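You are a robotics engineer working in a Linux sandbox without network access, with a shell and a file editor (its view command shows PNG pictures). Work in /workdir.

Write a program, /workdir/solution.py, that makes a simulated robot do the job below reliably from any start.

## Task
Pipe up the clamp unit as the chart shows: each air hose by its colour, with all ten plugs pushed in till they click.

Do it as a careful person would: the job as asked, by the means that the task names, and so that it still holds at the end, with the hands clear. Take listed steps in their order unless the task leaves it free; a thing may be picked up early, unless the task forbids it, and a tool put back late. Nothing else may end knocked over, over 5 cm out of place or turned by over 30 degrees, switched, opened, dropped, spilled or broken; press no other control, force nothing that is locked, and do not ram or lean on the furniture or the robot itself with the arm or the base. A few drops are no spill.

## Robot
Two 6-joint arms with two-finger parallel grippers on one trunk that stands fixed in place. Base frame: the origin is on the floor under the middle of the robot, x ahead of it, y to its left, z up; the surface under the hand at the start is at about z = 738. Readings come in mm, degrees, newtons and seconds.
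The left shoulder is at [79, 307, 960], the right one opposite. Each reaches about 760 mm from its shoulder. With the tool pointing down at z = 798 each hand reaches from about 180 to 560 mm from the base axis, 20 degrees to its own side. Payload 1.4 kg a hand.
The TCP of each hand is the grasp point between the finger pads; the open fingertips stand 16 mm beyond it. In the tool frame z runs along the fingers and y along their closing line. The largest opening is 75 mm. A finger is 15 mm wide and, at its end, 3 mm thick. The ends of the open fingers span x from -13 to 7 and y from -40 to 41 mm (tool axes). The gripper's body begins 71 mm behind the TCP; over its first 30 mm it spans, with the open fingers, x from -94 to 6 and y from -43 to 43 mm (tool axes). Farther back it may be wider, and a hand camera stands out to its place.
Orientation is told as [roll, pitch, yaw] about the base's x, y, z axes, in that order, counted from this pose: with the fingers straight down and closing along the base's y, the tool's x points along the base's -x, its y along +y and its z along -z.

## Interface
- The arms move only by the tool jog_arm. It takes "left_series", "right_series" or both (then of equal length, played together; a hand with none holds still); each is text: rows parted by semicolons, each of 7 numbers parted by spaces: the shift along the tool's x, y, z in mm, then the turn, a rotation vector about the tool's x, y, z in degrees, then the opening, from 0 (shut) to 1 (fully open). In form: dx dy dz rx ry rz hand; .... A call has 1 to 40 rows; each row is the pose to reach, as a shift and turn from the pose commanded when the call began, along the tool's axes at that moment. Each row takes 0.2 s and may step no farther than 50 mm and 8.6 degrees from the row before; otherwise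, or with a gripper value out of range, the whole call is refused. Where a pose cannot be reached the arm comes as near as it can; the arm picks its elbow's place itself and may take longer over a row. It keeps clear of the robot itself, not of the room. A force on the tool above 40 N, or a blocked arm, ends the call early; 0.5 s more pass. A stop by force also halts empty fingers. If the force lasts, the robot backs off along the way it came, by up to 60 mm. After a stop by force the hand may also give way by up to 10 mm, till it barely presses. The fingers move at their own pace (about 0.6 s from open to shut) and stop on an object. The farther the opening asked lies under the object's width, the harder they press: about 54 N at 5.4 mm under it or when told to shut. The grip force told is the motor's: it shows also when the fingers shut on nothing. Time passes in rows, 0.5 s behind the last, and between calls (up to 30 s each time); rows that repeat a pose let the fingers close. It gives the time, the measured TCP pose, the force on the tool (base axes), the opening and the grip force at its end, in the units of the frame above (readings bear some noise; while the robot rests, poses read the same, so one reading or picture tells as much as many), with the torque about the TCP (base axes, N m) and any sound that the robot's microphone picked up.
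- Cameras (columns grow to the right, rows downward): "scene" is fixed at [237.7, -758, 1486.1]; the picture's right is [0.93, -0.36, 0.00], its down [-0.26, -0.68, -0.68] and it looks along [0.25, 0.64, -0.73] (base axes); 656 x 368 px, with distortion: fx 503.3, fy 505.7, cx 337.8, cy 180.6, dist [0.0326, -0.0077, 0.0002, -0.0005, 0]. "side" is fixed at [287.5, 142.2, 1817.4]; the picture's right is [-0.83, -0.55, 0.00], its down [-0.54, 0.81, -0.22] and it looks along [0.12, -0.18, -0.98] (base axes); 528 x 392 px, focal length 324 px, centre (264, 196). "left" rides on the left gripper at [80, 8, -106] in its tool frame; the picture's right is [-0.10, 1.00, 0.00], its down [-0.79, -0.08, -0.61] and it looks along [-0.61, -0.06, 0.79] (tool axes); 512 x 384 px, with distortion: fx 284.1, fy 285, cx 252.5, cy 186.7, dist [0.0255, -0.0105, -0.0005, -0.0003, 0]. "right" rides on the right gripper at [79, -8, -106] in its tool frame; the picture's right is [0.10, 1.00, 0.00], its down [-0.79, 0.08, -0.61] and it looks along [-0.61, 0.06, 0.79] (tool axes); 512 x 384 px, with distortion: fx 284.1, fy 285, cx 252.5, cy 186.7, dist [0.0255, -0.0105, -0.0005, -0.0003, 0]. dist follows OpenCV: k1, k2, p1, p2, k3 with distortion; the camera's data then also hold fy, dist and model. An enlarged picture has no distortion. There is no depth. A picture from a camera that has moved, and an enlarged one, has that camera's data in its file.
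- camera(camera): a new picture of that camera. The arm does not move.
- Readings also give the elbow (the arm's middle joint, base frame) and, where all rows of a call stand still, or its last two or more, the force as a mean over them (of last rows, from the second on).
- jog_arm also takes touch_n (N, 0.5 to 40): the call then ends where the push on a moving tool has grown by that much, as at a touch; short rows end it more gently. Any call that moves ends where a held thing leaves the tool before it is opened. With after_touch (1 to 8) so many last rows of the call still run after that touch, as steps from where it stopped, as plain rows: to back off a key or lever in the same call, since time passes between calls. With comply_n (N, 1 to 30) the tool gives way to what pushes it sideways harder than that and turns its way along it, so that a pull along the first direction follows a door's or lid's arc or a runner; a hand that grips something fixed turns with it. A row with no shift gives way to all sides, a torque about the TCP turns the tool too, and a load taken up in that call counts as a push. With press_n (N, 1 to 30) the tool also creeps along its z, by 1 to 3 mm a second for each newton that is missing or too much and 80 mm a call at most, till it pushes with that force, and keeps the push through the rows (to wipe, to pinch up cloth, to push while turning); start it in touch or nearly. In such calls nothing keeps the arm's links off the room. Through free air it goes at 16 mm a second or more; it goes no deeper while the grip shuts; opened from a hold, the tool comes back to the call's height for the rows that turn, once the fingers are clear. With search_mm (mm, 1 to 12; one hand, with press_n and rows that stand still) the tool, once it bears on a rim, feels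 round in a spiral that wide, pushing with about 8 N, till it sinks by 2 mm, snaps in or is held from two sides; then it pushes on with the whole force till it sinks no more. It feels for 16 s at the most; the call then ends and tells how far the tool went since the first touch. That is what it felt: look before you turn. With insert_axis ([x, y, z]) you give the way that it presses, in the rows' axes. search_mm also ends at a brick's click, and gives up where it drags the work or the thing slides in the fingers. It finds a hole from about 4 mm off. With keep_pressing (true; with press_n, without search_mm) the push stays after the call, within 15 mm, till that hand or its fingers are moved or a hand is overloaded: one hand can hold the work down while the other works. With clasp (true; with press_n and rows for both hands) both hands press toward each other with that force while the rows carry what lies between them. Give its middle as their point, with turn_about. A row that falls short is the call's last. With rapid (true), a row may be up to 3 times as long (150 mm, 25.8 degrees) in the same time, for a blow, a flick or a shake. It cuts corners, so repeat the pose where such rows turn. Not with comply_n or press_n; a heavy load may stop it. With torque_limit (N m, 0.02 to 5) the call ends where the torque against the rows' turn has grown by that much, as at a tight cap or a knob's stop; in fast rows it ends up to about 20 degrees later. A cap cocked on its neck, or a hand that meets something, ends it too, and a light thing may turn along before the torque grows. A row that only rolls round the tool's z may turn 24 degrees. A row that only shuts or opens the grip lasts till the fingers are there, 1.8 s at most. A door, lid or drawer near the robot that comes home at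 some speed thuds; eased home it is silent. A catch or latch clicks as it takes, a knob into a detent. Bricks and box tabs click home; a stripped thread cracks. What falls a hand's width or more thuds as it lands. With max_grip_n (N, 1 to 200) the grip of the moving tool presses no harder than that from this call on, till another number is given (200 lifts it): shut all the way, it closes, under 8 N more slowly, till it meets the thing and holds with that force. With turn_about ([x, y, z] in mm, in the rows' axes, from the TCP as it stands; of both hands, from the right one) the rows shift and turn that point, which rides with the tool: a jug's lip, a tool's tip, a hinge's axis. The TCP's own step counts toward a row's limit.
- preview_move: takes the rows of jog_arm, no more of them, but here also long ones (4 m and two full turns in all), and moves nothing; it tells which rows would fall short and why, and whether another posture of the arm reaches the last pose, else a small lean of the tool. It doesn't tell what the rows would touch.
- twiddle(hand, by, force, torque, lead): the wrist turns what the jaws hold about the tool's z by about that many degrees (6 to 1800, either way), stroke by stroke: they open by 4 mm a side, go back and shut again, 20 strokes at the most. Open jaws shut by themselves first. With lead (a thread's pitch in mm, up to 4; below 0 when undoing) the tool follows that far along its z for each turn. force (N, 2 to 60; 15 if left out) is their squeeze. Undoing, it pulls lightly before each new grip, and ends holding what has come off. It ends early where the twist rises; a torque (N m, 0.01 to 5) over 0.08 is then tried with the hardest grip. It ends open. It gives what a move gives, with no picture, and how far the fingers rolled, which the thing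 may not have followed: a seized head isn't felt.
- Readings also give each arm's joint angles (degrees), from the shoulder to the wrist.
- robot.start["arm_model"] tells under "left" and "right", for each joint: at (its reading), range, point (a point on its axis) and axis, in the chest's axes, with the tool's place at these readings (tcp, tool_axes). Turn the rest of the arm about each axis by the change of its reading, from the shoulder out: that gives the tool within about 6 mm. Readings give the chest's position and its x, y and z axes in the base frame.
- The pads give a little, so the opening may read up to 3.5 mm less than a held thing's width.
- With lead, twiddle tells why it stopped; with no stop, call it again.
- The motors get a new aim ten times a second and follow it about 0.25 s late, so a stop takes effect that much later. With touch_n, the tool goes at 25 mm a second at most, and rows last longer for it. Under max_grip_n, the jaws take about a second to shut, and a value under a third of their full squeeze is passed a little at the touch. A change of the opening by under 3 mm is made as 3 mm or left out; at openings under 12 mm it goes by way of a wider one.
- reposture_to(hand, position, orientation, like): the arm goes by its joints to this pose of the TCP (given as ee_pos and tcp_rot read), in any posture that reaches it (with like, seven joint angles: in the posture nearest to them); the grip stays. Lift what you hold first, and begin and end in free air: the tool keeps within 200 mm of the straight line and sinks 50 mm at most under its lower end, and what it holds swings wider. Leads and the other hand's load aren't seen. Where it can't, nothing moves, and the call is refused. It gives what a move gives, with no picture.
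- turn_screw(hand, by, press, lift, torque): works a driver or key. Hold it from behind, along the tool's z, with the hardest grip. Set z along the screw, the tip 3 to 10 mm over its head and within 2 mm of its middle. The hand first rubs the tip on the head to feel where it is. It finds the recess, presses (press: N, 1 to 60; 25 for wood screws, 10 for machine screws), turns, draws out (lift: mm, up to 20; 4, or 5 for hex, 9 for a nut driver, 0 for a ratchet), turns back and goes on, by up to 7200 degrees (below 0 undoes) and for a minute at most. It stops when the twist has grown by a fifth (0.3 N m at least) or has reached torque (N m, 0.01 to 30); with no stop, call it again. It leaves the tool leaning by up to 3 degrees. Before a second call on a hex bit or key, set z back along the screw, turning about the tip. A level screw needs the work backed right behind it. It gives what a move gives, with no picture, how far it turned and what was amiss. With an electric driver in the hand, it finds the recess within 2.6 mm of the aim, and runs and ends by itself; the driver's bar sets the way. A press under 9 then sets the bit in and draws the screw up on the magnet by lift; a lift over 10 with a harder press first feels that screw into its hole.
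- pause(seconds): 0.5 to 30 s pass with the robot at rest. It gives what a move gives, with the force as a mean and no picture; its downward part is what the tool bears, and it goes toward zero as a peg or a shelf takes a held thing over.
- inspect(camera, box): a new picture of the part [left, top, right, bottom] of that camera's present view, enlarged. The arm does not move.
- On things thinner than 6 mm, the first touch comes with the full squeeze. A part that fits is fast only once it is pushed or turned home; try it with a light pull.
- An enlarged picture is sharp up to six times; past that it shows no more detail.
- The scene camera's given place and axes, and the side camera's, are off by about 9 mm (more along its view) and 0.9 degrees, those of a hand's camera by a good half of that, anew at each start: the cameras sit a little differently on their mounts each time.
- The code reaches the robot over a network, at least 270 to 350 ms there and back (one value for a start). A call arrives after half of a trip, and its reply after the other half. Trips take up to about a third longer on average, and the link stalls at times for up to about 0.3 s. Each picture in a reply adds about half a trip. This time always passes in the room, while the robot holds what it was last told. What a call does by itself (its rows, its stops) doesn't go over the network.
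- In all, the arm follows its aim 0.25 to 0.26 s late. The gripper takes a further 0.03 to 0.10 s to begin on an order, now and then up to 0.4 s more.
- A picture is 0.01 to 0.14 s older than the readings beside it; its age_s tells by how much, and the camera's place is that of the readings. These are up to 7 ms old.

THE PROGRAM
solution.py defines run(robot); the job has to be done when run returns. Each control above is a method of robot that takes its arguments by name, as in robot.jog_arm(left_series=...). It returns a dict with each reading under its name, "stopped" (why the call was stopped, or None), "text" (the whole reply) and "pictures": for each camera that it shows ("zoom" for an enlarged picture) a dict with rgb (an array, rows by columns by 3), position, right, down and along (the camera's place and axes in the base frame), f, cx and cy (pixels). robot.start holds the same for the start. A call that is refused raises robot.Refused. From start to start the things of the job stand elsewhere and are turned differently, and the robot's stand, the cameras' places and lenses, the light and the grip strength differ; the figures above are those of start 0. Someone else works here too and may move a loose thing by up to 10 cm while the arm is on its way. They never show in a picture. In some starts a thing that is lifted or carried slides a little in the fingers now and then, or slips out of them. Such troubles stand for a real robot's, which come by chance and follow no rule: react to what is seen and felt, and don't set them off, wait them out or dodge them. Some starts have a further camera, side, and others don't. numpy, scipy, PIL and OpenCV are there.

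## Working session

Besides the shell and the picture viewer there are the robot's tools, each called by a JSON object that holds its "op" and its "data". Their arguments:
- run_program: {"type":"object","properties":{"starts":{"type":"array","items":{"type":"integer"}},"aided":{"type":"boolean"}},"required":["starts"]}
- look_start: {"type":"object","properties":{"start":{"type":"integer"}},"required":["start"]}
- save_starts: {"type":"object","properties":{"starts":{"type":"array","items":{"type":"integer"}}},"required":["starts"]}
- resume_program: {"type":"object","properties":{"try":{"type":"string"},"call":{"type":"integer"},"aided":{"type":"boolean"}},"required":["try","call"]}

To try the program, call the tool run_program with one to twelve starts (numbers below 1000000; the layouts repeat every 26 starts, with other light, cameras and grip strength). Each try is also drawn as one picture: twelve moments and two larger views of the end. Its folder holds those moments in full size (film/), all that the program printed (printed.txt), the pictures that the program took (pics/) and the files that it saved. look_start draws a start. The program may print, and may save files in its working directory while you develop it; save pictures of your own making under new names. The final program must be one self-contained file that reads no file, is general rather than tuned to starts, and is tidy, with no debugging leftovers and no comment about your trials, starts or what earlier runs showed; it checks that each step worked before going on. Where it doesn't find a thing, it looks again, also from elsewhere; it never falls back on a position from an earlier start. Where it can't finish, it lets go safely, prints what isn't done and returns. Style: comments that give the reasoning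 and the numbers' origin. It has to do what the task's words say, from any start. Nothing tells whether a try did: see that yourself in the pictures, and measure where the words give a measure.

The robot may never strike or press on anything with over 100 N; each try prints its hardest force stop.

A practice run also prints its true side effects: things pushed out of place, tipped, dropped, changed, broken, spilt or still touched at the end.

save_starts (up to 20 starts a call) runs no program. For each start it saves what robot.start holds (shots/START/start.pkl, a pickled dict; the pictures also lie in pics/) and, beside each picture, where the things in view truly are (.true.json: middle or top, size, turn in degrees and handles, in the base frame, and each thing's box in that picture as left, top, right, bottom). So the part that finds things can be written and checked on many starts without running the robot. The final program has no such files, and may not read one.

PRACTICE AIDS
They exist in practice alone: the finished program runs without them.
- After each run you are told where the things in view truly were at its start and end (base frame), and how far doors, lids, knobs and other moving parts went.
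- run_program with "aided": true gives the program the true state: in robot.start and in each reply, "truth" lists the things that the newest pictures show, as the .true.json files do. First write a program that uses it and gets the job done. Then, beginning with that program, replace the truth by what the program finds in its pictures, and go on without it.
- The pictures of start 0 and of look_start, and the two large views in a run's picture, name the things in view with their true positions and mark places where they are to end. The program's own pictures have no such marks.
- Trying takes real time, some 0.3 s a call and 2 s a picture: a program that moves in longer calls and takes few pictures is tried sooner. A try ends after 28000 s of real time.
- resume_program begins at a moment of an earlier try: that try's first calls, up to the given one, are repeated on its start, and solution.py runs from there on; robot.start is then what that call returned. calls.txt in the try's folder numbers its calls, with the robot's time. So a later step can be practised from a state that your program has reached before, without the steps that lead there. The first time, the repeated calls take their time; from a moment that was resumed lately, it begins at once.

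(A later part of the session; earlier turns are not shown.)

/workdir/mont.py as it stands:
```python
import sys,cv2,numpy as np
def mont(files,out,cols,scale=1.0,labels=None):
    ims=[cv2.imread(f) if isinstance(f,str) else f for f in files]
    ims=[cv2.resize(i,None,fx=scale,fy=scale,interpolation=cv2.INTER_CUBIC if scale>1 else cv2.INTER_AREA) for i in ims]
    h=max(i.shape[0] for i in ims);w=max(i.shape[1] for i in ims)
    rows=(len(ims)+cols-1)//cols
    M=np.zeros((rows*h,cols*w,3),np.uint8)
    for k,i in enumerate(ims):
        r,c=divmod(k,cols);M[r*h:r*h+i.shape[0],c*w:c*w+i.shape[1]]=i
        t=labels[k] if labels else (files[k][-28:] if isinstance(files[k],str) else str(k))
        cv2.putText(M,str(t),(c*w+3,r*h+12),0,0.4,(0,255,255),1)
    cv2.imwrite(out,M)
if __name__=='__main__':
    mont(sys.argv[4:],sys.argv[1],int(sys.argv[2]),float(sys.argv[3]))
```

View /workdir/v/a.png

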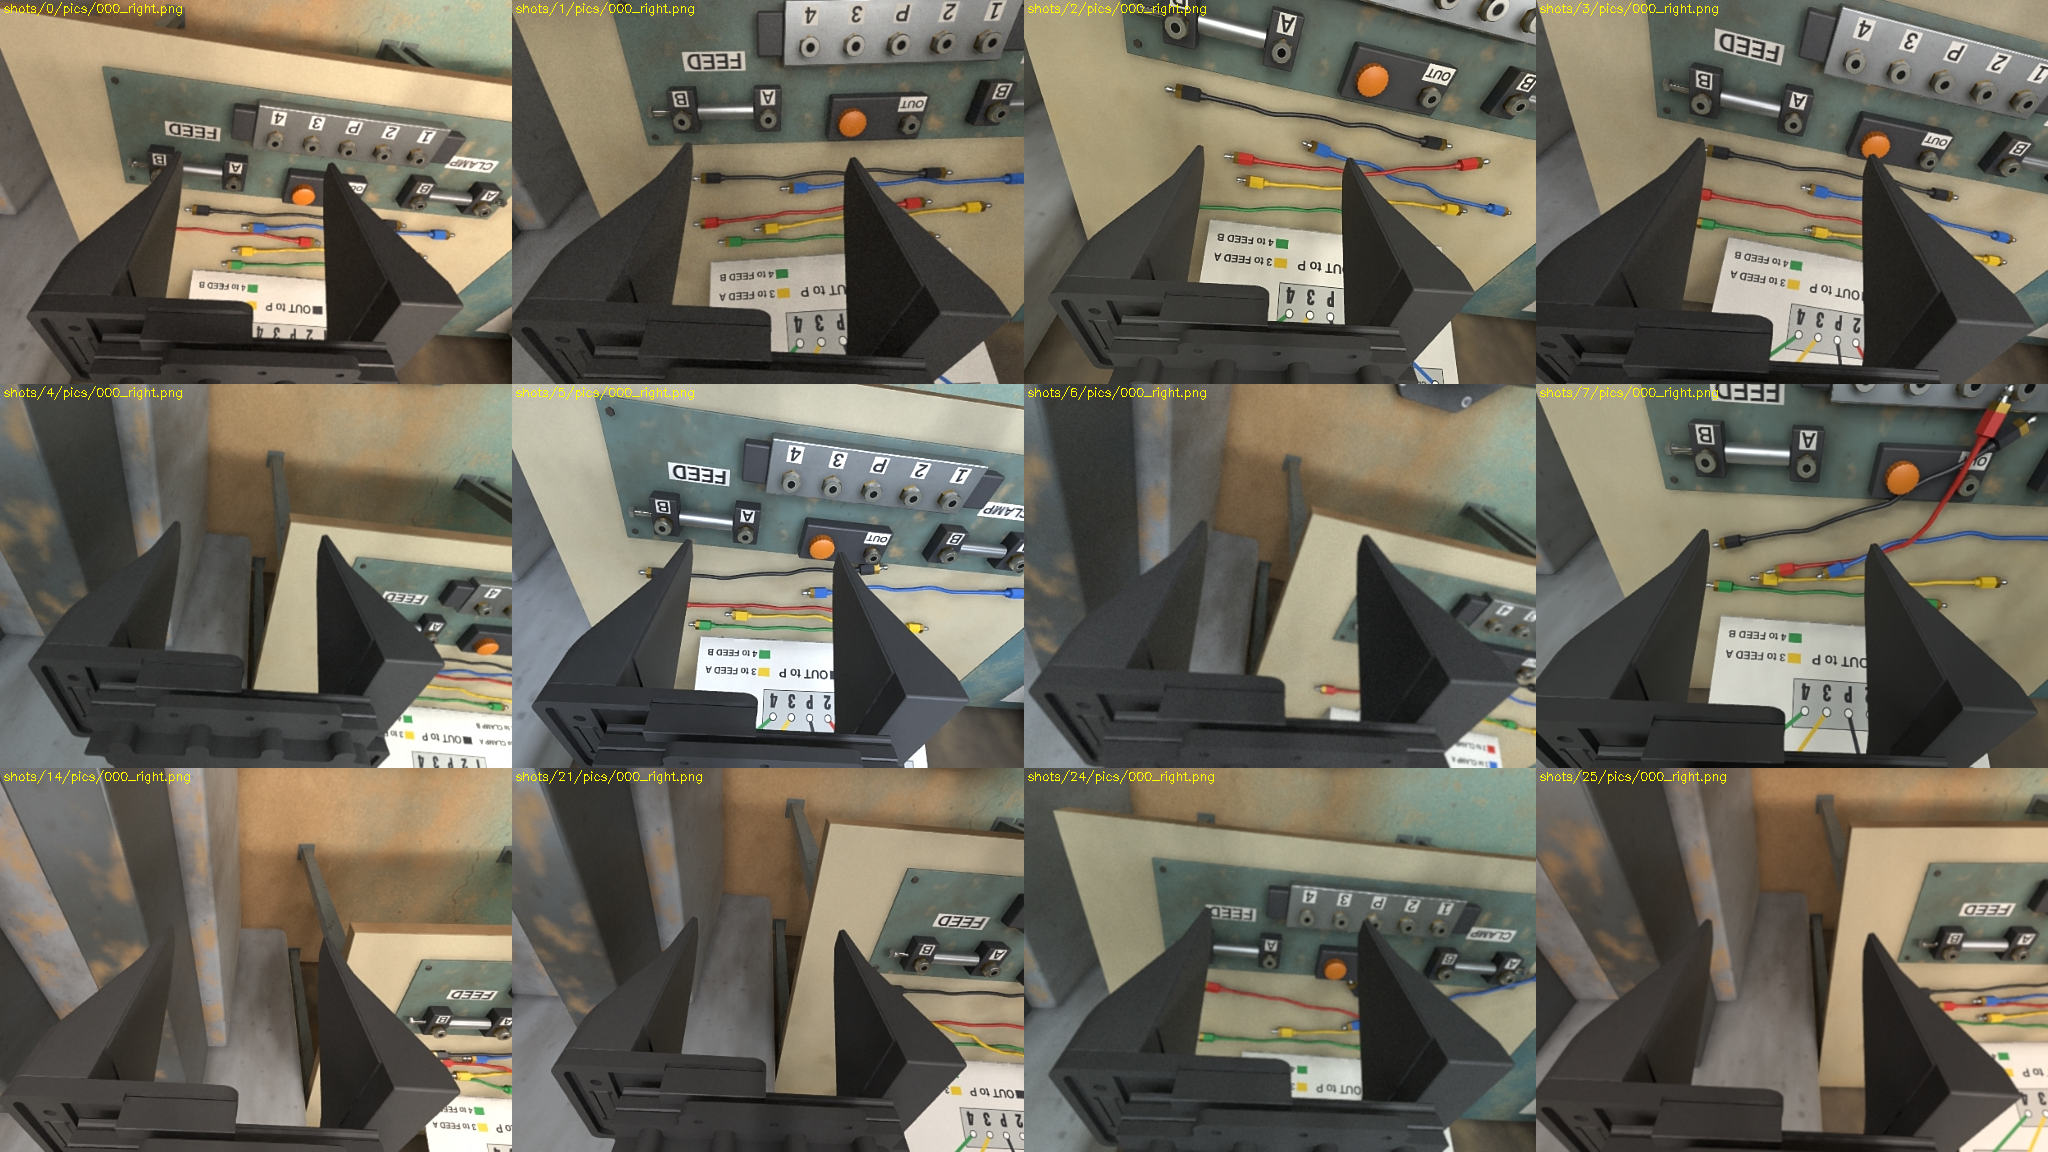

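```bash
cd /workdir; python3 -c "
import json,pickle,glob
for s in range(26):
    st=pickle.load(open(f'shots/{s}/start.pkl','rb'))
    T={}
    for f in glob.glob(f'shots/{s}/pics/*.true.json'):
        for t in json.load(open(f))['things']:
            T[(t['name'],tuple(t.get('centre',t.get('top',[]))))]=t
    print(s,'L',st['left_ee_pos'],'R',st['right_ee_pos'],st['right_tcp_rot'],'side' in st['pictures'], st['pictures']['right']['f'], sorted(set(k[0] for k in T if 'hose' not in k[0]))[:3])
    print('    ',' '.join('%s(%d,%d,%d|%d)'%(k[0][:3],*k[1],t['tilt']) for k,t in sorted(T.items()) if 'hose plug' in k[0]))
"
```

```text
0 L [297.2, 402.5, 963.4] R [309.4, -279.3, 963.5] [0.4, 0.2, 0.4] True 284.1 ['bronze element']
     bla(557,-349,746|90) bla(564,-17,746|90) blu(581,77,746|90) blu(592,-255,746|90) gre(689,45,746|90) gre(705,-287,746|90) red(604,-481,746|90) red(622,-149,746|90) yel(649,63,746|90) yel(658,-269,746|90)
1 L [257.2, 470.9, 961.5] R [308.6, -126.1, 986.8] [0.0, -0.2, 0.8] True 284.1 ['bronze element']
     bla(432,130,745|90) bla(461,-200,745|90) blu(434,257,745|90) blu(470,-73,745|90) gre(554,164,745|90) gre(583,-166,745|90) red(486,122,745|90) red(545,-205,745|90) yel(488,218,745|90) yel(551,-108,745|90)
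2 L [295.6, 154.4, 1002.0] R [305.4, -127.5, 964.5] [0.6, 0.5, 0.8] True 284.1 []
     bla(363,-221,746|90) bla(387,111,746|90) blu(414,-50,746|90) blu(489,273,746|90) gre(528,93,746|90) gre(549,-238,746|90) red(409,176,746|88) red(445,-151,746|90) yel(484,-132,746|90) yel(497,200,746|90)
3 L [291.4, 411.8, 965.9] R [308.7, -244.7, 967.9] [0.6, 0.3, 0.3] True 284.1 ['bronze element']
     bla(446,-335,750|90) bla(492,-6,750|90) blu(500,-195,750|90) blu(573,129,750|90) gre(587,-365,750|90) gre(636,-37,750|90) red(522,-365,750|90) red(580,-38,750|90) yel(588,-181,750|90) yel(634,148,750|90)
4 L [270.4, 449.9, 971.6] R [250.8, -472.9, 971.4] [-0.1, 1.0, -0.8] True 284.1 ['bronze element']
     bla(602,-227,755|90) bla(633,103,755|90) blu(650,-121,755|90) blu(660,211,755|90) gre(755,-216,755|90) gre(765,116,755|90) red(667,-205,755|90) red(679,127,755|90) yel(698,-143,755|90) yel(751,185,755|90)
5 L [293.5, 413.8, 989.1] R [317.8, -234.5, 966.2] [0.2, 0.1, 0.2] True 284.1 ['bronze element']
     bla(492,-57,751|93) bla(527,-385,748|90) blu(530,198,748|90) blu(552,-133,748|90) gre(649,-324,748|90) gre(662,8,748|90) red(596,-362,748|90) red(597,-30,748|90) yel(616,-259,748|90) yel(631,73,748|90)
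6 L [279.5, 436.4, 969.9] R [241.7, -487.3, 969.9] [-0.4, 0.4, -0.6] True 284.1 ['bronze element']
     bla(579,-266,754|90) bla(613,64,754|90) blu(625,-159,754|90) blu(680,168,754|90) gre(742,-235,754|90) gre(748,94,754|90) red(678,-343,754|90) red(683,-11,754|90) yel(747,-149,754|90) yel(773,180,754|90)
7 L [266.0, 65.9, 964.3] R [341.9, -240.1, 964.2] [0.7, 0.1, 0.3] True 284.1 ['bronze element']
     bla(309,-28,761|82) bla(482,-306,746|87) blu(420,150,745|90) blu(508,-163,752|92) gre(556,14,745|90) gre(560,-318,745|90) red(294,-60,771|87) red(518,-232,747|94) yel(502,77,745|90) yel(537,-253,745|90)
8 L [314.6, 348.4, 966.0] R [307.8, -406.7, 1020.0] [0.6, -0.1, -0.6] True 284.1 ['bronze element']
     bla(325,-472,749|90) bla(392,-147,749|90) blu(411,-246,749|90) blu(453,83,749|90) gre(441,-373,749|90) gre(491,-45,749|90) red(405,-443,749|90) red(452,-115,749|90) yel(471,-302,749|90) yel(528,25,749|90)
9 L [290.1, 422.9, 973.4] R [337.7, -201.1, 974.4] [0.7, 0.2, 0.6] True 284.1 ['bronze element']
     bla(582,-303,755|90) bla(647,23,755|90) blu(639,-202,755|90) blu(706,123,755|90) gre(705,-264,755|90) gre(784,58,755|90) red(639,-323,755|90) red(707,2,755|90) yel(703,-203,755|90) yel(772,122,755|90)
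10 L [307.6, 374.4, 960.9] R [221.3, -605.7, 963.1] [-0.9, 0.1, -0.7] True 284.1 ['bronze element']
     bla(389,-361,743|90) bla(479,-42,743|90) blu(463,-440,743|90) blu(481,-108,743|90) gre(512,-477,743|90) gre(582,-153,743|90) red(390,-337,758|95) red(535,-44,743|90) yel(511,-321,743|90) yel(573,6,743|90)
11 L [300.8, 393.0, 964.9] R [288.4, -269.0, 966.4] [0.6, -0.1, 0.3] True 284.1 ['bronze element']
     bla(504,-387,749|90) bla(529,-56,749|90) blu(536,-239,749|90) blu(593,89,749|90) gre(602,-4,749|90) gre(638,-334,749|90) red(549,-485,749|90) red(576,-154,749|90) yel(555,-197,754|82) yel(647,119,749|90)
12 L [238.8, 488.6, 973.5] R [279.8, -430.6, 1002.5] [-0.1, 1.3, -0.8] True 284.1 ['bronze element']
     bla(620,192,757|90) bla(630,-140,757|90) blu(654,-6,757|90) blu(676,325,757|90) gre(732,258,757|90) gre(747,-73,757|90) red(684,156,757|90) red(714,-174,757|90) yel(716,372,757|90) yel(723,40,757|90)
13 L [272.7, 14.9, 984.4] R [206.3, -614.0, 958.6] [-0.6, -0.6, -0.8] True 284.1 ['bronze element']
     bla(469,-459,739|90) bla(546,-136,739|90) blu(536,-344,739|90) blu(584,-15,739|90) gre(620,-464,739|90) gre(705,-144,739|90) red(575,-483,739|90) red(622,-154,739|90) yel(620,-382,739|90) yel(695,-58,739|90)
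14 L [305.0, 252.6, 969.7] R [292.3, -409.7, 969.0] [0.0, 1.3, -0.8] True 284.1 []
     bla(495,253,757|74) bla(654,-28,752|87) blu(565,366,752|90) blu(652,46,752|90) gre(706,-132,752|90) gre(752,197,752|90) red(675,-8,752|90) red(766,301,752|89) yel(643,377,752|90) yel(715,53,752|90)
15 L [289.5, 167.3, 1008.5] R [284.3, -432.8, 995.7] [-0.5, 0.6, -0.7] True 284.1 []
     bla(389,178,749|91) bla(529,-121,745|90) blu(419,290,745|90) blu(539,-19,745|90) gre(588,-167,745|90) gre(591,165,745|90) red(514,214,745|90) red(565,-114,745|90) yel(525,318,745|90) yel(570,-11,745|90)
16 L [256.5, 468.3, 983.9] R [268.5, -455.6, 961.1] [-0.1, 0.7, -0.8] True 284.1 ['bronze element']
     bla(512,133,744|90) bla(591,-190,744|90) blu(518,229,744|90) blu(600,-93,744|90) gre(674,153,744|86) gre(718,-176,744|90) red(579,160,744|90) red(629,-168,744|90) yel(546,328,744|88) yel(716,43,745|95)
17 L [316.1, 98.6, 971.7] R [330.9, -215.1, 970.3] [0.5, 0.0, 0.5] True 284.1 []
     bla(610,-324,752|90) bla(664,4,752|90) blu(648,-237,752|90) blu(704,90,752|90) gre(752,-307,752|90) gre(815,19,752|90) red(680,-294,752|90) red(684,37,752|87) yel(729,-161,752|90) yel(732,171,752|90)
18 L [232.0, 486.4, 1009.2] R [283.0, -427.5, 967.4] [0.3, 0.9, -0.7] True 284.1 ['bronze element']
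     bla(421,174,750|90) bla(489,-150,750|90) blu(426,294,750|90) blu(498,-30,750|90) gre(539,355,750|90) gre(601,29,750|90) red(482,232,750|90) red(518,-98,750|90) yel(533,284,750|90) yel(558,-47,750|90)
19 L [341.9, 198.4, 961.6] R [276.8, -439.4, 961.0] [0.2, 0.6, -0.6] True 284.1 []
     bla(368,170,743|90) bla(409,-159,743|90) blu(378,233,743|90) blu(424,-95,743|90) gre(521,140,743|90) gre(532,-192,744|88) red(451,131,743|90) red(452,-201,743|90) yel(477,276,743|90) yel(485,-56,743|90)
20 L [301.7, 137.5, 969.9] R [257.3, -466.3, 967.4] [0.2, 1.0, -0.6] True 284.1 []
     bla(603,-221,751|90) bla(625,111,751|90) blu(648,-128,751|90) blu(682,202,751|90) gre(739,0,751|90) gre(761,-332,751|90) red(649,-222,751|89) red(777,82,752|84) yel(622,187,752|86) yel(737,-123,751|90)
21 L [285.3, 422.6, 957.7] R [282.1, -566.2, 959.7] [-0.5, -0.5, -0.9] True 284.1 ['bronze element']
     bla(504,-8,739|90) bla(512,-340,739|90) blu(373,35,760|90) blu(477,342,739|90) gre(648,-289,739|90) gre(649,43,739|90) red(582,0,739|90) red(591,-332,739|90) yel(572,-272,740|88) yel(676,44,739|90)
22 L [290.3, 163.9, 974.8] R [280.0, -441.8, 1011.3] [-0.2, -0.1, -0.7] True 284.1 []
     bla(536,-190,756|90) bla(593,137,756|90) blu(580,-16,756|90) blu(676,302,756|90) gre(656,-208,756|90) gre(735,114,756|90) red(619,-204,756|90) red(668,124,756|90) yel(607,-68,757|87) yel(741,233,756|90)
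23 L [269.7, 45.9, 968.3] R [215.5, -513.4, 964.0] [-0.4, 0.4, -0.7] True 284.1 []
     bla(539,-378,747|90) bla(586,-49,747|90) blu(587,-218,747|90) blu(668,104,747|90) gre(667,-418,747|90) gre(707,-88,747|90) red(623,-447,747|90) red(625,-116,748|89) yel(560,-332,747|90) yel(664,-19,747|90)
24 L [301.8, 146.3, 961.4] R [298.3, -146.3, 993.7] [0.7, 0.4, 0.6] True 284.1 []
     bla(531,-7,747|82) bla(789,32,846|134) blu(490,317,743|88) blu(632,16,745|85) gre(681,-263,742|90) gre(697,69,742|90) red(551,-248,742|90) red(623,76,743|91) yel(657,-114,742|90) yel(666,218,742|90)
25 L [252.1, 475.7, 967.1] R [275.0, -448.1, 1004.5] [-0.4, 0.0, -0.8] True 284.1 ['bronze element']
     bla(497,126,750|90) bla(553,-201,750|90) blu(509,252,750|90) blu(562,-76,750|90) gre(627,-159,750|90) gre(632,173,750|90) red(551,187,750|90) red(584,-143,750|90) yel(545,285,750|90) yel(607,-41,750|90)
```

```bash
cd /workdir; cat > solution.py <<'E'
import numpy as np, time, os, pickle, sys
from scipy.spatial.transform import Rotation as Rot
R0=np.diag([-1.,1,-1])
def rot(rpy): return Rot.from_euler('xyz',rpy,degrees=True).as_matrix()@R0
class Arm:
    def __init__(s,robot,side):
        s.r=robot;s.side=side;st=robot.start
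        s.p=np.array(st[side+'_ee_pos']);s.R=rot(st[side+'_tcp_rot']);s.g=1
    def go(s,p,R,g=None,step=30,**kw):
        if g is not None:s.g=g
        d=s.R.T@(np.array(p)-s.p);w=Rot.from_matrix(s.R.T@R).as_rotvec(degrees=True)
        n=int(max(np.linalg.norm(d)/step,np.linalg.norm(w)/7))+1
        rows=';'.join(' '.join('%.3f'%x for x in [*(d*k/n),*(w*k/n),s.g]) for k in range(1,n+1))
        t=time.time()
        o=s.r.jog_arm(**{s.side+'_series':rows},**kw)
        s.p=np.array(p,float);s.R=R
        print('GO',p,'real',time.time()-t,list(o.get('pictures',{})));print(o['text'])
        return o
def run(robot):
    print(os.getcwd(),[m for m in dir(robot) if m[0]!='_'])
    print(robot.start.keys()); print(robot.start['truth'])
    a=Arm(robot,'right')
    o=a.go([400,-200,880],rot([0,0,0]))
    print(o.keys())
    t=time.time();o=robot.camera(camera='right');print(time.time()-t,o['text'],o.keys())
    o=robot.inspect(camera='right',box=[170,60,340,190]);print(o['text'],{k:(v if k!='rgb' else v.shape) for k,v in o['pictures']['zoom'].items()})
    print(robot.preview_move(right_series='0 0 0 0 0 90 1; -500 0 0 0 0 90 1'))
    a.go([500,-349,850],rot([0,0,90]))
    robot.camera(camera='right')
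    a.go([557,-349,810],rot([0,30,90]))
    robot.camera(camera='right')
    robot.camera(camera='scene')
    robot.inspect(camera='right',box=[170,100,340,230])
    a.go([557,-349,810],rot([0,30,90]),g=0.25)
    robot.camera(camera='right')
    a.go([557,-349,810],rot([0,30,90]),g=0)
    robot.camera(camera='right')
    robot.inspect(camera='scene',box=[430,270,540,330])
    robot.inspect(camera='scene',box=[330,220,440,320])
    robot.inspect(camera='scene',box=[250,140,380,260])
E
```

```text
(no output)
```

{"op": "run_program", "data": {"starts": [0], "aided": true}}

```text
start 0: the program ran to its end; ended at 16 s after 17 calls; force stops 0; side effects: none; picture: runs/003_start0/film.png
truly, at the start (base frame, mm): black air hose middle [561.0, -183.0, 742.0]; black hose plug middle [564.0, -17.0, 746.0], turned -11.0 degrees; black hose plug middle [557.0, -349.0, 746.0], turned -14.0 degrees; blue air hose middle [587.0, -89.0, 742.0]; blue hose plug middle [581.0, 77.0, 746.0], turned -7.0 degrees; blue hose plug middle [592.0, -255.0, 746.0], turned -8.0 degrees; red air hose middle [614.0, -315.0, 742.0]; red hose plug middle [622.0, -149.0, 746.0], turned -13.0 degrees; red hose plug middle [604.0, -481.0, 746.0], turned -14.0 degrees; yellow air hose middle [654.0, -103.0, 742.0]; yellow hose plug middle [649.0, 63.0, 746.0], turned -4.0 degrees; yellow hose plug middle [658.0, -269.0, 746.0], turned -7.0 degrees; green air hose middle [697.0, -121.0, 742.0]; green hose plug middle [689.0, 45.0, 746.0], turned -7.0 degrees; green hose plug middle [705.0, -287.0, 746.0], turned -11.0 degrees; bronze element middle [523.0, 357.0, 759.0], turned -93.0 degrees
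truly, at the end (base frame, mm): black air hose middle [561.0, -183.0, 742.0]; black hose plug middle [564.0, -17.0, 746.0], turned -11.0 degrees; black hose plug middle [557.0, -349.0, 746.0], turned -14.0 degrees; blue air hose middle [587.0, -89.0, 742.0]; blue hose plug middle [581.0, 77.0, 746.0], turned -7.0 degrees; blue hose plug middle [592.0, -255.0, 746.0], turned -8.0 degrees; red air hose middle [614.0, -315.0, 742.0]; red hose plug middle [622.0, -149.0, 746.0], turned -13.0 degrees; red hose plug middle [604.0, -481.0, 746.0], turned -14.0 degrees; yellow air hose middle [654.0, -103.0, 742.0]; yellow hose plug middle [649.0, 63.0, 746.0], turned -4.0 degrees; yellow hose plug middle [658.0, -269.0, 746.0], turned -7.0 degrees; green air hose middle [697.0, -121.0, 742.0]; green hose plug middle [689.0, 45.0, 746.0], turned -7.0 degrees; green hose plug middle [705.0, -287.0, 746.0], turned -11.0 degrees; bronze element middle [523.0, 357.0, 759.0], turned -93.0 degrees
 -349, 810] real 1.0947325229644775 []
time_s: 9.1
left_ee_pos: [297.1, 402.5, 963.4]
left_tcp_rot: [0.3, 1.3, 0.9]
left_wrist_force: [0.4, 0.7, 0.3]
left_ft_torque: [-0.02, 0.02, -0.04]
left_grip_width: 75.0
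left_grip_force: 0.1
left_joint angles: [-19.8, 7.1, 0.0, 101.0, 73.0, 90.7, -18.9]
left_elbow: [110.0, 317.9, 1222.1]
right_ee_pos: [557.3, -344.7, 809.6]
right_tcp_rot: [-0.2, 27.2, 90.5]
right_wrist_force: [-10.0, -3.0, 1.0]
right_ft_torque: [0.07, -0.02, 0.05]
right_grip_width: 75.0
right_grip_force: 0.1
right_joint angles: [8.1, 65.5, 0.0, 51.6, 66.6, 117.0, -81.6]
right_elbow: [318.1, -263.1, 1069.0]
right joints allow a turn about the tool's z of: [40.0, -30.0]
chest position: [0.1, 0.1, 960.2]
chest axes: [[1.0, 0.0, 0.0], [0.0, 1.0, 0.0], [0.0, 0.0, 1.0]]
GO [557, -349, 810] real 0.940457820892334 []
time_s: 12.2
left_ee_pos: [297.1, 402.5, 963.4]
left_tcp_rot: [0.3, 1.3, 0.9]
left_wrist_force: [0.0, 0.4, 0.1]
left_mean force: [0.2, -0.01, -0.22]
left_ft_torque: [-0.02, 0.02, 0.01]
left_grip_width: 75.0
left_grip_force: 0.1
left_joint angles: [-19.8, 7.1, 0.0, 101.0, 73.0, 90.7, -18.9]
left_elbow: [110.0, 317.9, 1222.1]
right_ee_pos: [556.9, -348.2, 814.7]
right_tcp_rot: [-0.5, 28.9, 90.0]
right_wrist_force: [-3.1, -1.1, 1.2]
right_mean force: [-7.9, -2.16, 0.87]
right_ft_torque: [0.1, 0.04, 0.0]
right_grip_width: 18.5
right_grip_force: 0.2
right_joint angles: [8.1, 65.4, 0.0, 51.4, 67.1, 118.7, -81.0]
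right_elbow: [318.0, -262.9, 1070.1]
right joints allow a turn about the tool's z of: [40.0, -30.0]
chest position: [0.1, 0.1, 960.2]
chest axes: [[1.0, 0.0, 0.0], [0.0, 1.0, 0.0], [0.0, 0.0, 1.0]]
GO [557, -349, 810] real 0.7723519802093506 []
time_s: 14.1
left_ee_pos: [297.1, 402.5, 963.4]
left_tcp_rot: [0.3, 1.3, 0.9]
left_wrist_force: [0.7, 1.0, -0.1]
left_mean force: [0.23, -0.25, -0.02]
left_ft_torque: [0.03, -0.04, 0.0]
left_grip_width: 75.0
left_grip_force: 0.0
left_joint angles: [-19.8, 7.1, 0.0, 101.0, 73.0, 90.7, -18.9]
left_elbow: [110.0, 317.9, 1222.1]
right_ee_pos: [556.9, -348.2, 814.7]
right_tcp_rot: [-0.4, 28.9, 90.0]
right_wrist_force: [-3.7, -1.5, 0.8]
right_mean force: [-3.95, -1.22, 0.66]
right_ft_torque: [0.07, 0.0, 0.04]
right_grip_width: 0.0
right_grip_force: 37.1
right_joint angles: [8.1, 65.5, 0.0, 51.3, 67.2, 118.7, -81.0]
right_elbow: [318.0, -262.9, 1070.1]
right joints allow a turn about the tool's z of: [40.0, -30.0]
chest position: [0.1, 0.1, 960.2]
chest axes: [[1.0, 0.0, 0.0], [0.0, 1.0, 0.0], [0.0, 0.0, 1.0]]
```

```bash
cd /workdir; ls -R runs/003_start0; cat runs/003_start0/calls.txt | cut -c1-200; grep -v -e '^left_' -e '^chest' runs/003_start0/printed.txt | cut -c1-900 | head -70
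```

```text
runs/003_start0:
calls.txt
film
film.png
pics
printed.txt
solution.py

runs/003_start0/film:
00_0s.png
01_0s.png
02_7s.png
03_7s.png
04_7s.png
05_10s.png
06_10s.png
07_15s.png
08_15s.png
09_15s.png
10_16s.png
11_16s.png

runs/003_start0/pics:
000_left.json
000_left.png
000_right.json
000_right.png
000_scene.json
000_scene.png
000_side.json
000_side.png
002_right.json
002_right.png
003_zoom.json
003_zoom.png
007_right.json
007_right.png
009_right.json
009_right.png
010_scene.json
010_scene.png
011_zoom.json
011_zoom.png
013_right.json
013_right.png
015_right.json
015_right.png
016_zoom.json
016_zoom.png
017_zoom.json
017_zoom.png
019_zoom.json
019_zoom.png
1 1.7 s jog_arm
2 2.1 s camera
3 2.6 s inspect
4 3.1 s preview_move
5 6.6 s jog_arm
6 7.0 s camera
7 9.1 s jog_arm
8 9.5 s camera
9 10.0 s camera
10 10.6 s inspect
11 12.2 s jog_arm
12 12.6 s camera
13 14.1 s jog_arm
14 14.4 s camera
15 14.9 s inspect
16 15.5 s inspect
17 16.0 s inspect
/workdir/runs/003_start0 ['Refused', 'start']
dict_keys(['stopped', 'text', 'time_s', 'left_ee_pos', 'left_tcp_rot', 'left_wrist_force', 'left_ft_torque', 'left_grip_width', 'left_grip_force', 'left_joint angles', 'left_elbow', 'right_ee_pos', 'right_tcp_rot', 'right_wrist_force', 'right_ft_torque', 'right_grip_width', 'right_grip_force', 'right_joint angles', 'right_elbow', 'chest position', 'chest axes', 'truth', 'pictures', 'arm_model'])
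[{'name': 'black air hose', 'centre': [561.0, -183.0, 742.0], 'corners': [[558.0, -323.0, 746.0], [558.0, -323.0, 746.0], [563.0, -43.0, 746.0], [563.0, -43.0, 746.0]], 'top_z': 746.0}, {'name': 'black hose plug', 'centre': [564.0, -17.0, 746.0], 'size': [16.0, 18.0, 40.0], 'yaw': -11.0, 'tilt': 90, 'foot_top_z': [738.0, 753.0]}, {'name': 'black hose plug', 'centre': [557.0, -349.0, 746.0], 'size': [16.0, 18.0, 40.0], 'yaw': -14.0, 'tilt': 90, 'foot_top_z': [738.0, 753.0]}, {'name': 'blue air hose', 'centre': [587.0, -89.0, 742.0], 'corners': [[591.0, -229.0, 746.0], [591.0, -229.0, 746.0], [582.0, 51.0, 746.0], [582.0, 51.0, 746.0]], 'top_z': 746.0}, {'name': 'blue hose plug', 'centre': [581.0, 77.0, 746.0], 'size': [16.0, 18.0, 40.0], 'yaw': -7.0, 'tilt': 90, 'foot_top_z': [738.0, 753.0]}, {'name': 'blue hose plug', 'centre': [592.0, -255.0, 746.0], 'size': [16.0, 18.0, 40.0], 'yaw': -
GO [400, -200, 880] real 0.8947892189025879 []
time_s: 1.7
right_ee_pos: [391.8, -203.9, 880.4]
right_tcp_rot: [0.2, 1.0, 0.9]
right_wrist_force: [-6.0, -1.5, -0.9]
right_ft_torque: [-0.02, 0.05, 0.07]
right_grip_width: 75.0
right_grip_force: 0.1
right_joint angles: [14.2, 29.4, 0.0, 90.4, 61.1, 89.5, 13.3]
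right_elbow: [205.0, -262.9, 1190.1]
right joints allow a turn about the tool's z of: [100.0, -140.0]
dict_keys(['stopped', 'text', 'time_s', 'left_ee_pos', 'left_tcp_rot', 'left_wrist_force', 'left_ft_torque', 'left_grip_width', 'left_grip_force', 'left_joint angles', 'left_elbow', 'right_ee_pos', 'right_tcp_rot', 'right_wrist_force', 'right_ft_torque', 'right_grip_width', 'right_grip_force', 'right_joint angles', 'right_elbow', "right joints allow a turn about the tool's z of", 'chest position', 'chest axes', 'truth', 'pictures'])
0.5527975559234619 taken dict_keys(['stopped', 'text', 'taken', 'truth', 'pictures'])
2.98 times; it has an f, cx and cy of its own {'position': array([ 315.5, -211.3,  988.9]), 'right': array([-0.1075,  0.9942,  0.0065]), 'down': array([0.7958, 0.0821, 0.6001]), 'along': array([ 0.596 ,  0.0697, -0.7999]), 'f': 846.5, 'cx': 248.5, 'cy': 374.1, 'age_s': 0.019, 'rgb': (384, 512, 3)}
{'stopped': None, 'text': 'right hand would fall short: row 2 (row 2: joint 4 at its end (1 is at the shoulder); short by 333.0 mm and 0.0 degrees; no clear posture reaches the last pose from here)', 'right hand would fall short': 'row 2 (row 2: joint 4 at its end (1 is at the shoulder); short by 333.0 mm and 0.0 degrees; no clear posture reaches the last pose from here)', 'truth': [{'name': 'black air hose', 'centre': [561.0, -183.0, 742.0], 'corners': [[558.0, -323.0, 746.0], [558.0, -323.0, 746.0], [563.0, -43.0, 746.0], [563.0, -43.0, 746.0]], 'top_z': 746.0}, {'name': 'black hose plug', 'centre': [564.0, -17.0, 746.0], 'size': [16.0, 18.0, 40.0], 'yaw': -11.0, 'tilt': 90, 'foot_top_z': [738.0, 753.0]}, {'name': 'black hose plug', 'centre': [557.0, -349.0, 746.0], 'size': [16.0, 18.0, 40.0], 'yaw': -14.0, 'tilt': 90, 'foot_top_z': [738.0, 753.0]}, {'name': 'blue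 air hose', 'centre': 
GO [500, -349, 850] real 1.6835715770721436 []
time_s: 6.6
right_ee_pos: [494.6, -345.2, 856.1]
right_tcp_rot: [0.0, -0.2, 87.6]
right_wrist_force: [-7.8, 0.6, -1.0]
right_ft_torque: [0.03, 0.06, -0.08]
right_grip_width: 75.0
right_grip_force: 0.0
right_joint angles: [-0.3, 40.7, 0.0, 77.7, 61.6, 89.8, -87.9]
right_elbow: [251.9, -300.9, 1160.1]
right joints allow a turn about the tool's z of: [210.0, -20.0]
GO [557, -349, 810] real 1.0947325229644775 []
time_s: 9.1
right_ee_pos: [557.3, -344.7, 809.6]
right_tcp_rot: [-0.2, 27.2, 90.5]
right_wrist_force: [-10.0, -3.0, 1.0]
right_ft_torque: [0.07, -0.02, 0.05]
right_grip_width: 75.0
right_grip_force: 0.1
right_joint angles: [8.1, 65.5, 0.0, 51.6, 66.6, 117.0, -81.6]
right_elbow: [318.1, -263.1, 1069.0]
right joints allow a turn about the tool's z of: [40.0, -30.0]
GO [557, -349, 810] real 0.940457820892334 []
time_s: 12.2
right_ee_pos: [556.9, -348.2, 814.7]
right_tcp_rot: [-0.5, 28.9, 90.0]
right_wrist_force: [-3.1, -1.1, 1.2]
right_mean force: [-7.9, -2.16, 0.87]
right_ft_torque: [0.1, 0.04, 0.0]
right_grip_width: 18.5
right_grip_force: 0.2
right_joint angles: [8.1, 65.4, 0.0, 51.4, 67.1, 118.7, -81.0]
right_elbow: [318.0, -262.9, 1070.1]
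right joints allow a turn about the tool's z of: [40.0, -30.0]
GO [557, -349, 810] real 0.7723519802093506 []
time_s: 14.1
right_ee_pos: [556.9, -348.2, 814.7]
right_tcp_rot: [-0.4, 28.9, 90.0]
right_wrist_force: [-3.7, -1.5, 0.8]
right_mean force: [-3.95, -1.22, 0.66]
right_ft_torque: [0.07, 0.0, 0.04]
right_grip_width: 0.0
right_grip_force: 37.1
right_joint angles: [8.1, 65.5, 0.0, 51.3, 67.2, 118.7, -81.0]
right_elbow: [318.0, -262.9, 1070.1]
right joints allow a turn about the tool's z of: [40.0, -30.0]
```

View /workdir/runs/003_start0/film.png

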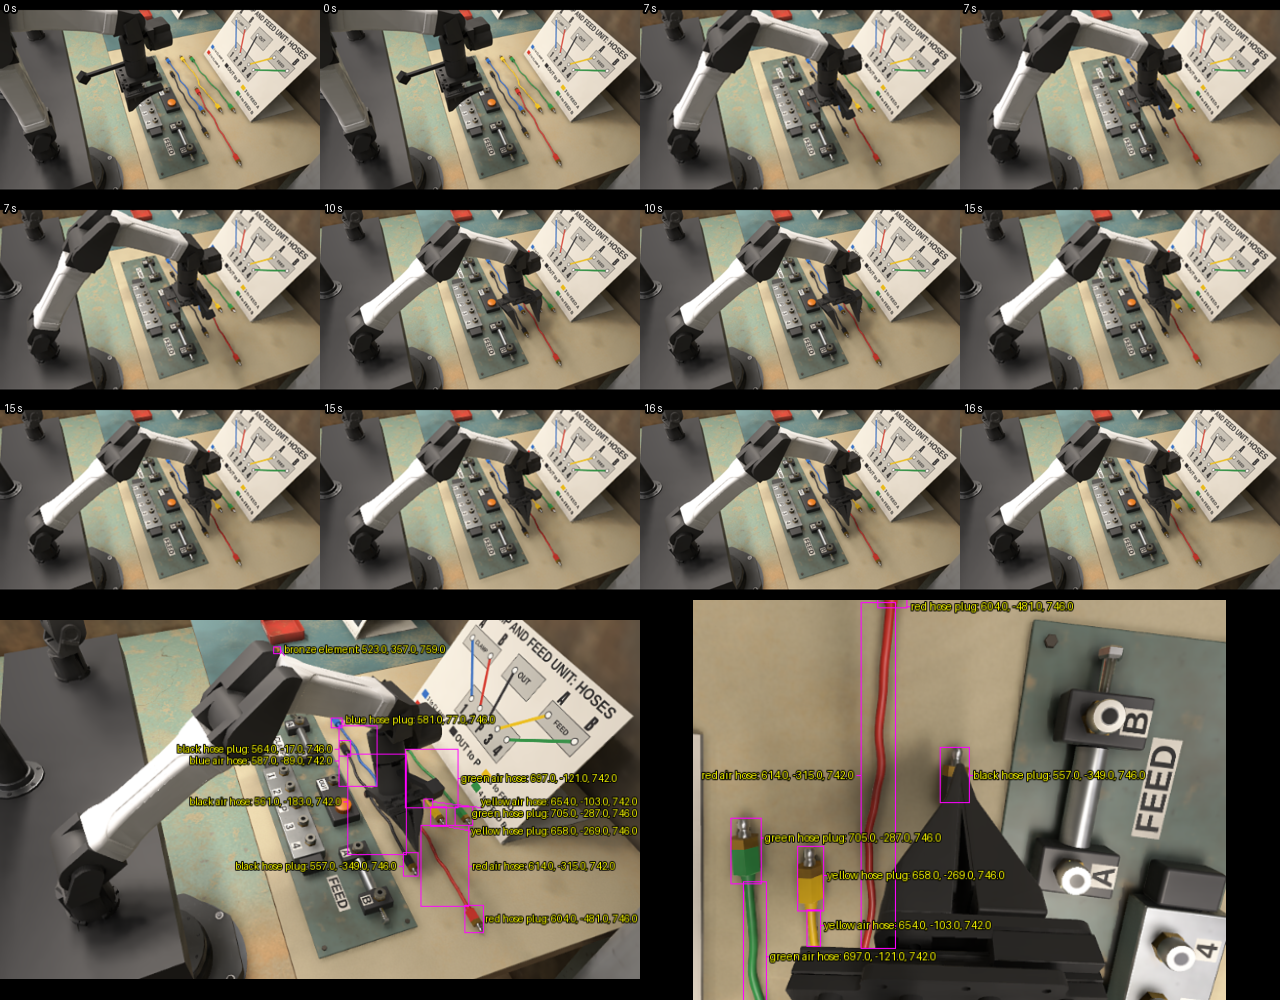

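```bash
cd /workdir; P=runs/003_start0/pics; python3 mont.py v/a.png 3 1 $P/002_right.png $P/003_zoom.png $P/007_right.png $P/009_right.png $P/011_zoom.png $P/013_right.png $P/016_zoom.png $P/017_zoom.png $P/019_zoom.png
```

```text
(no output)
```

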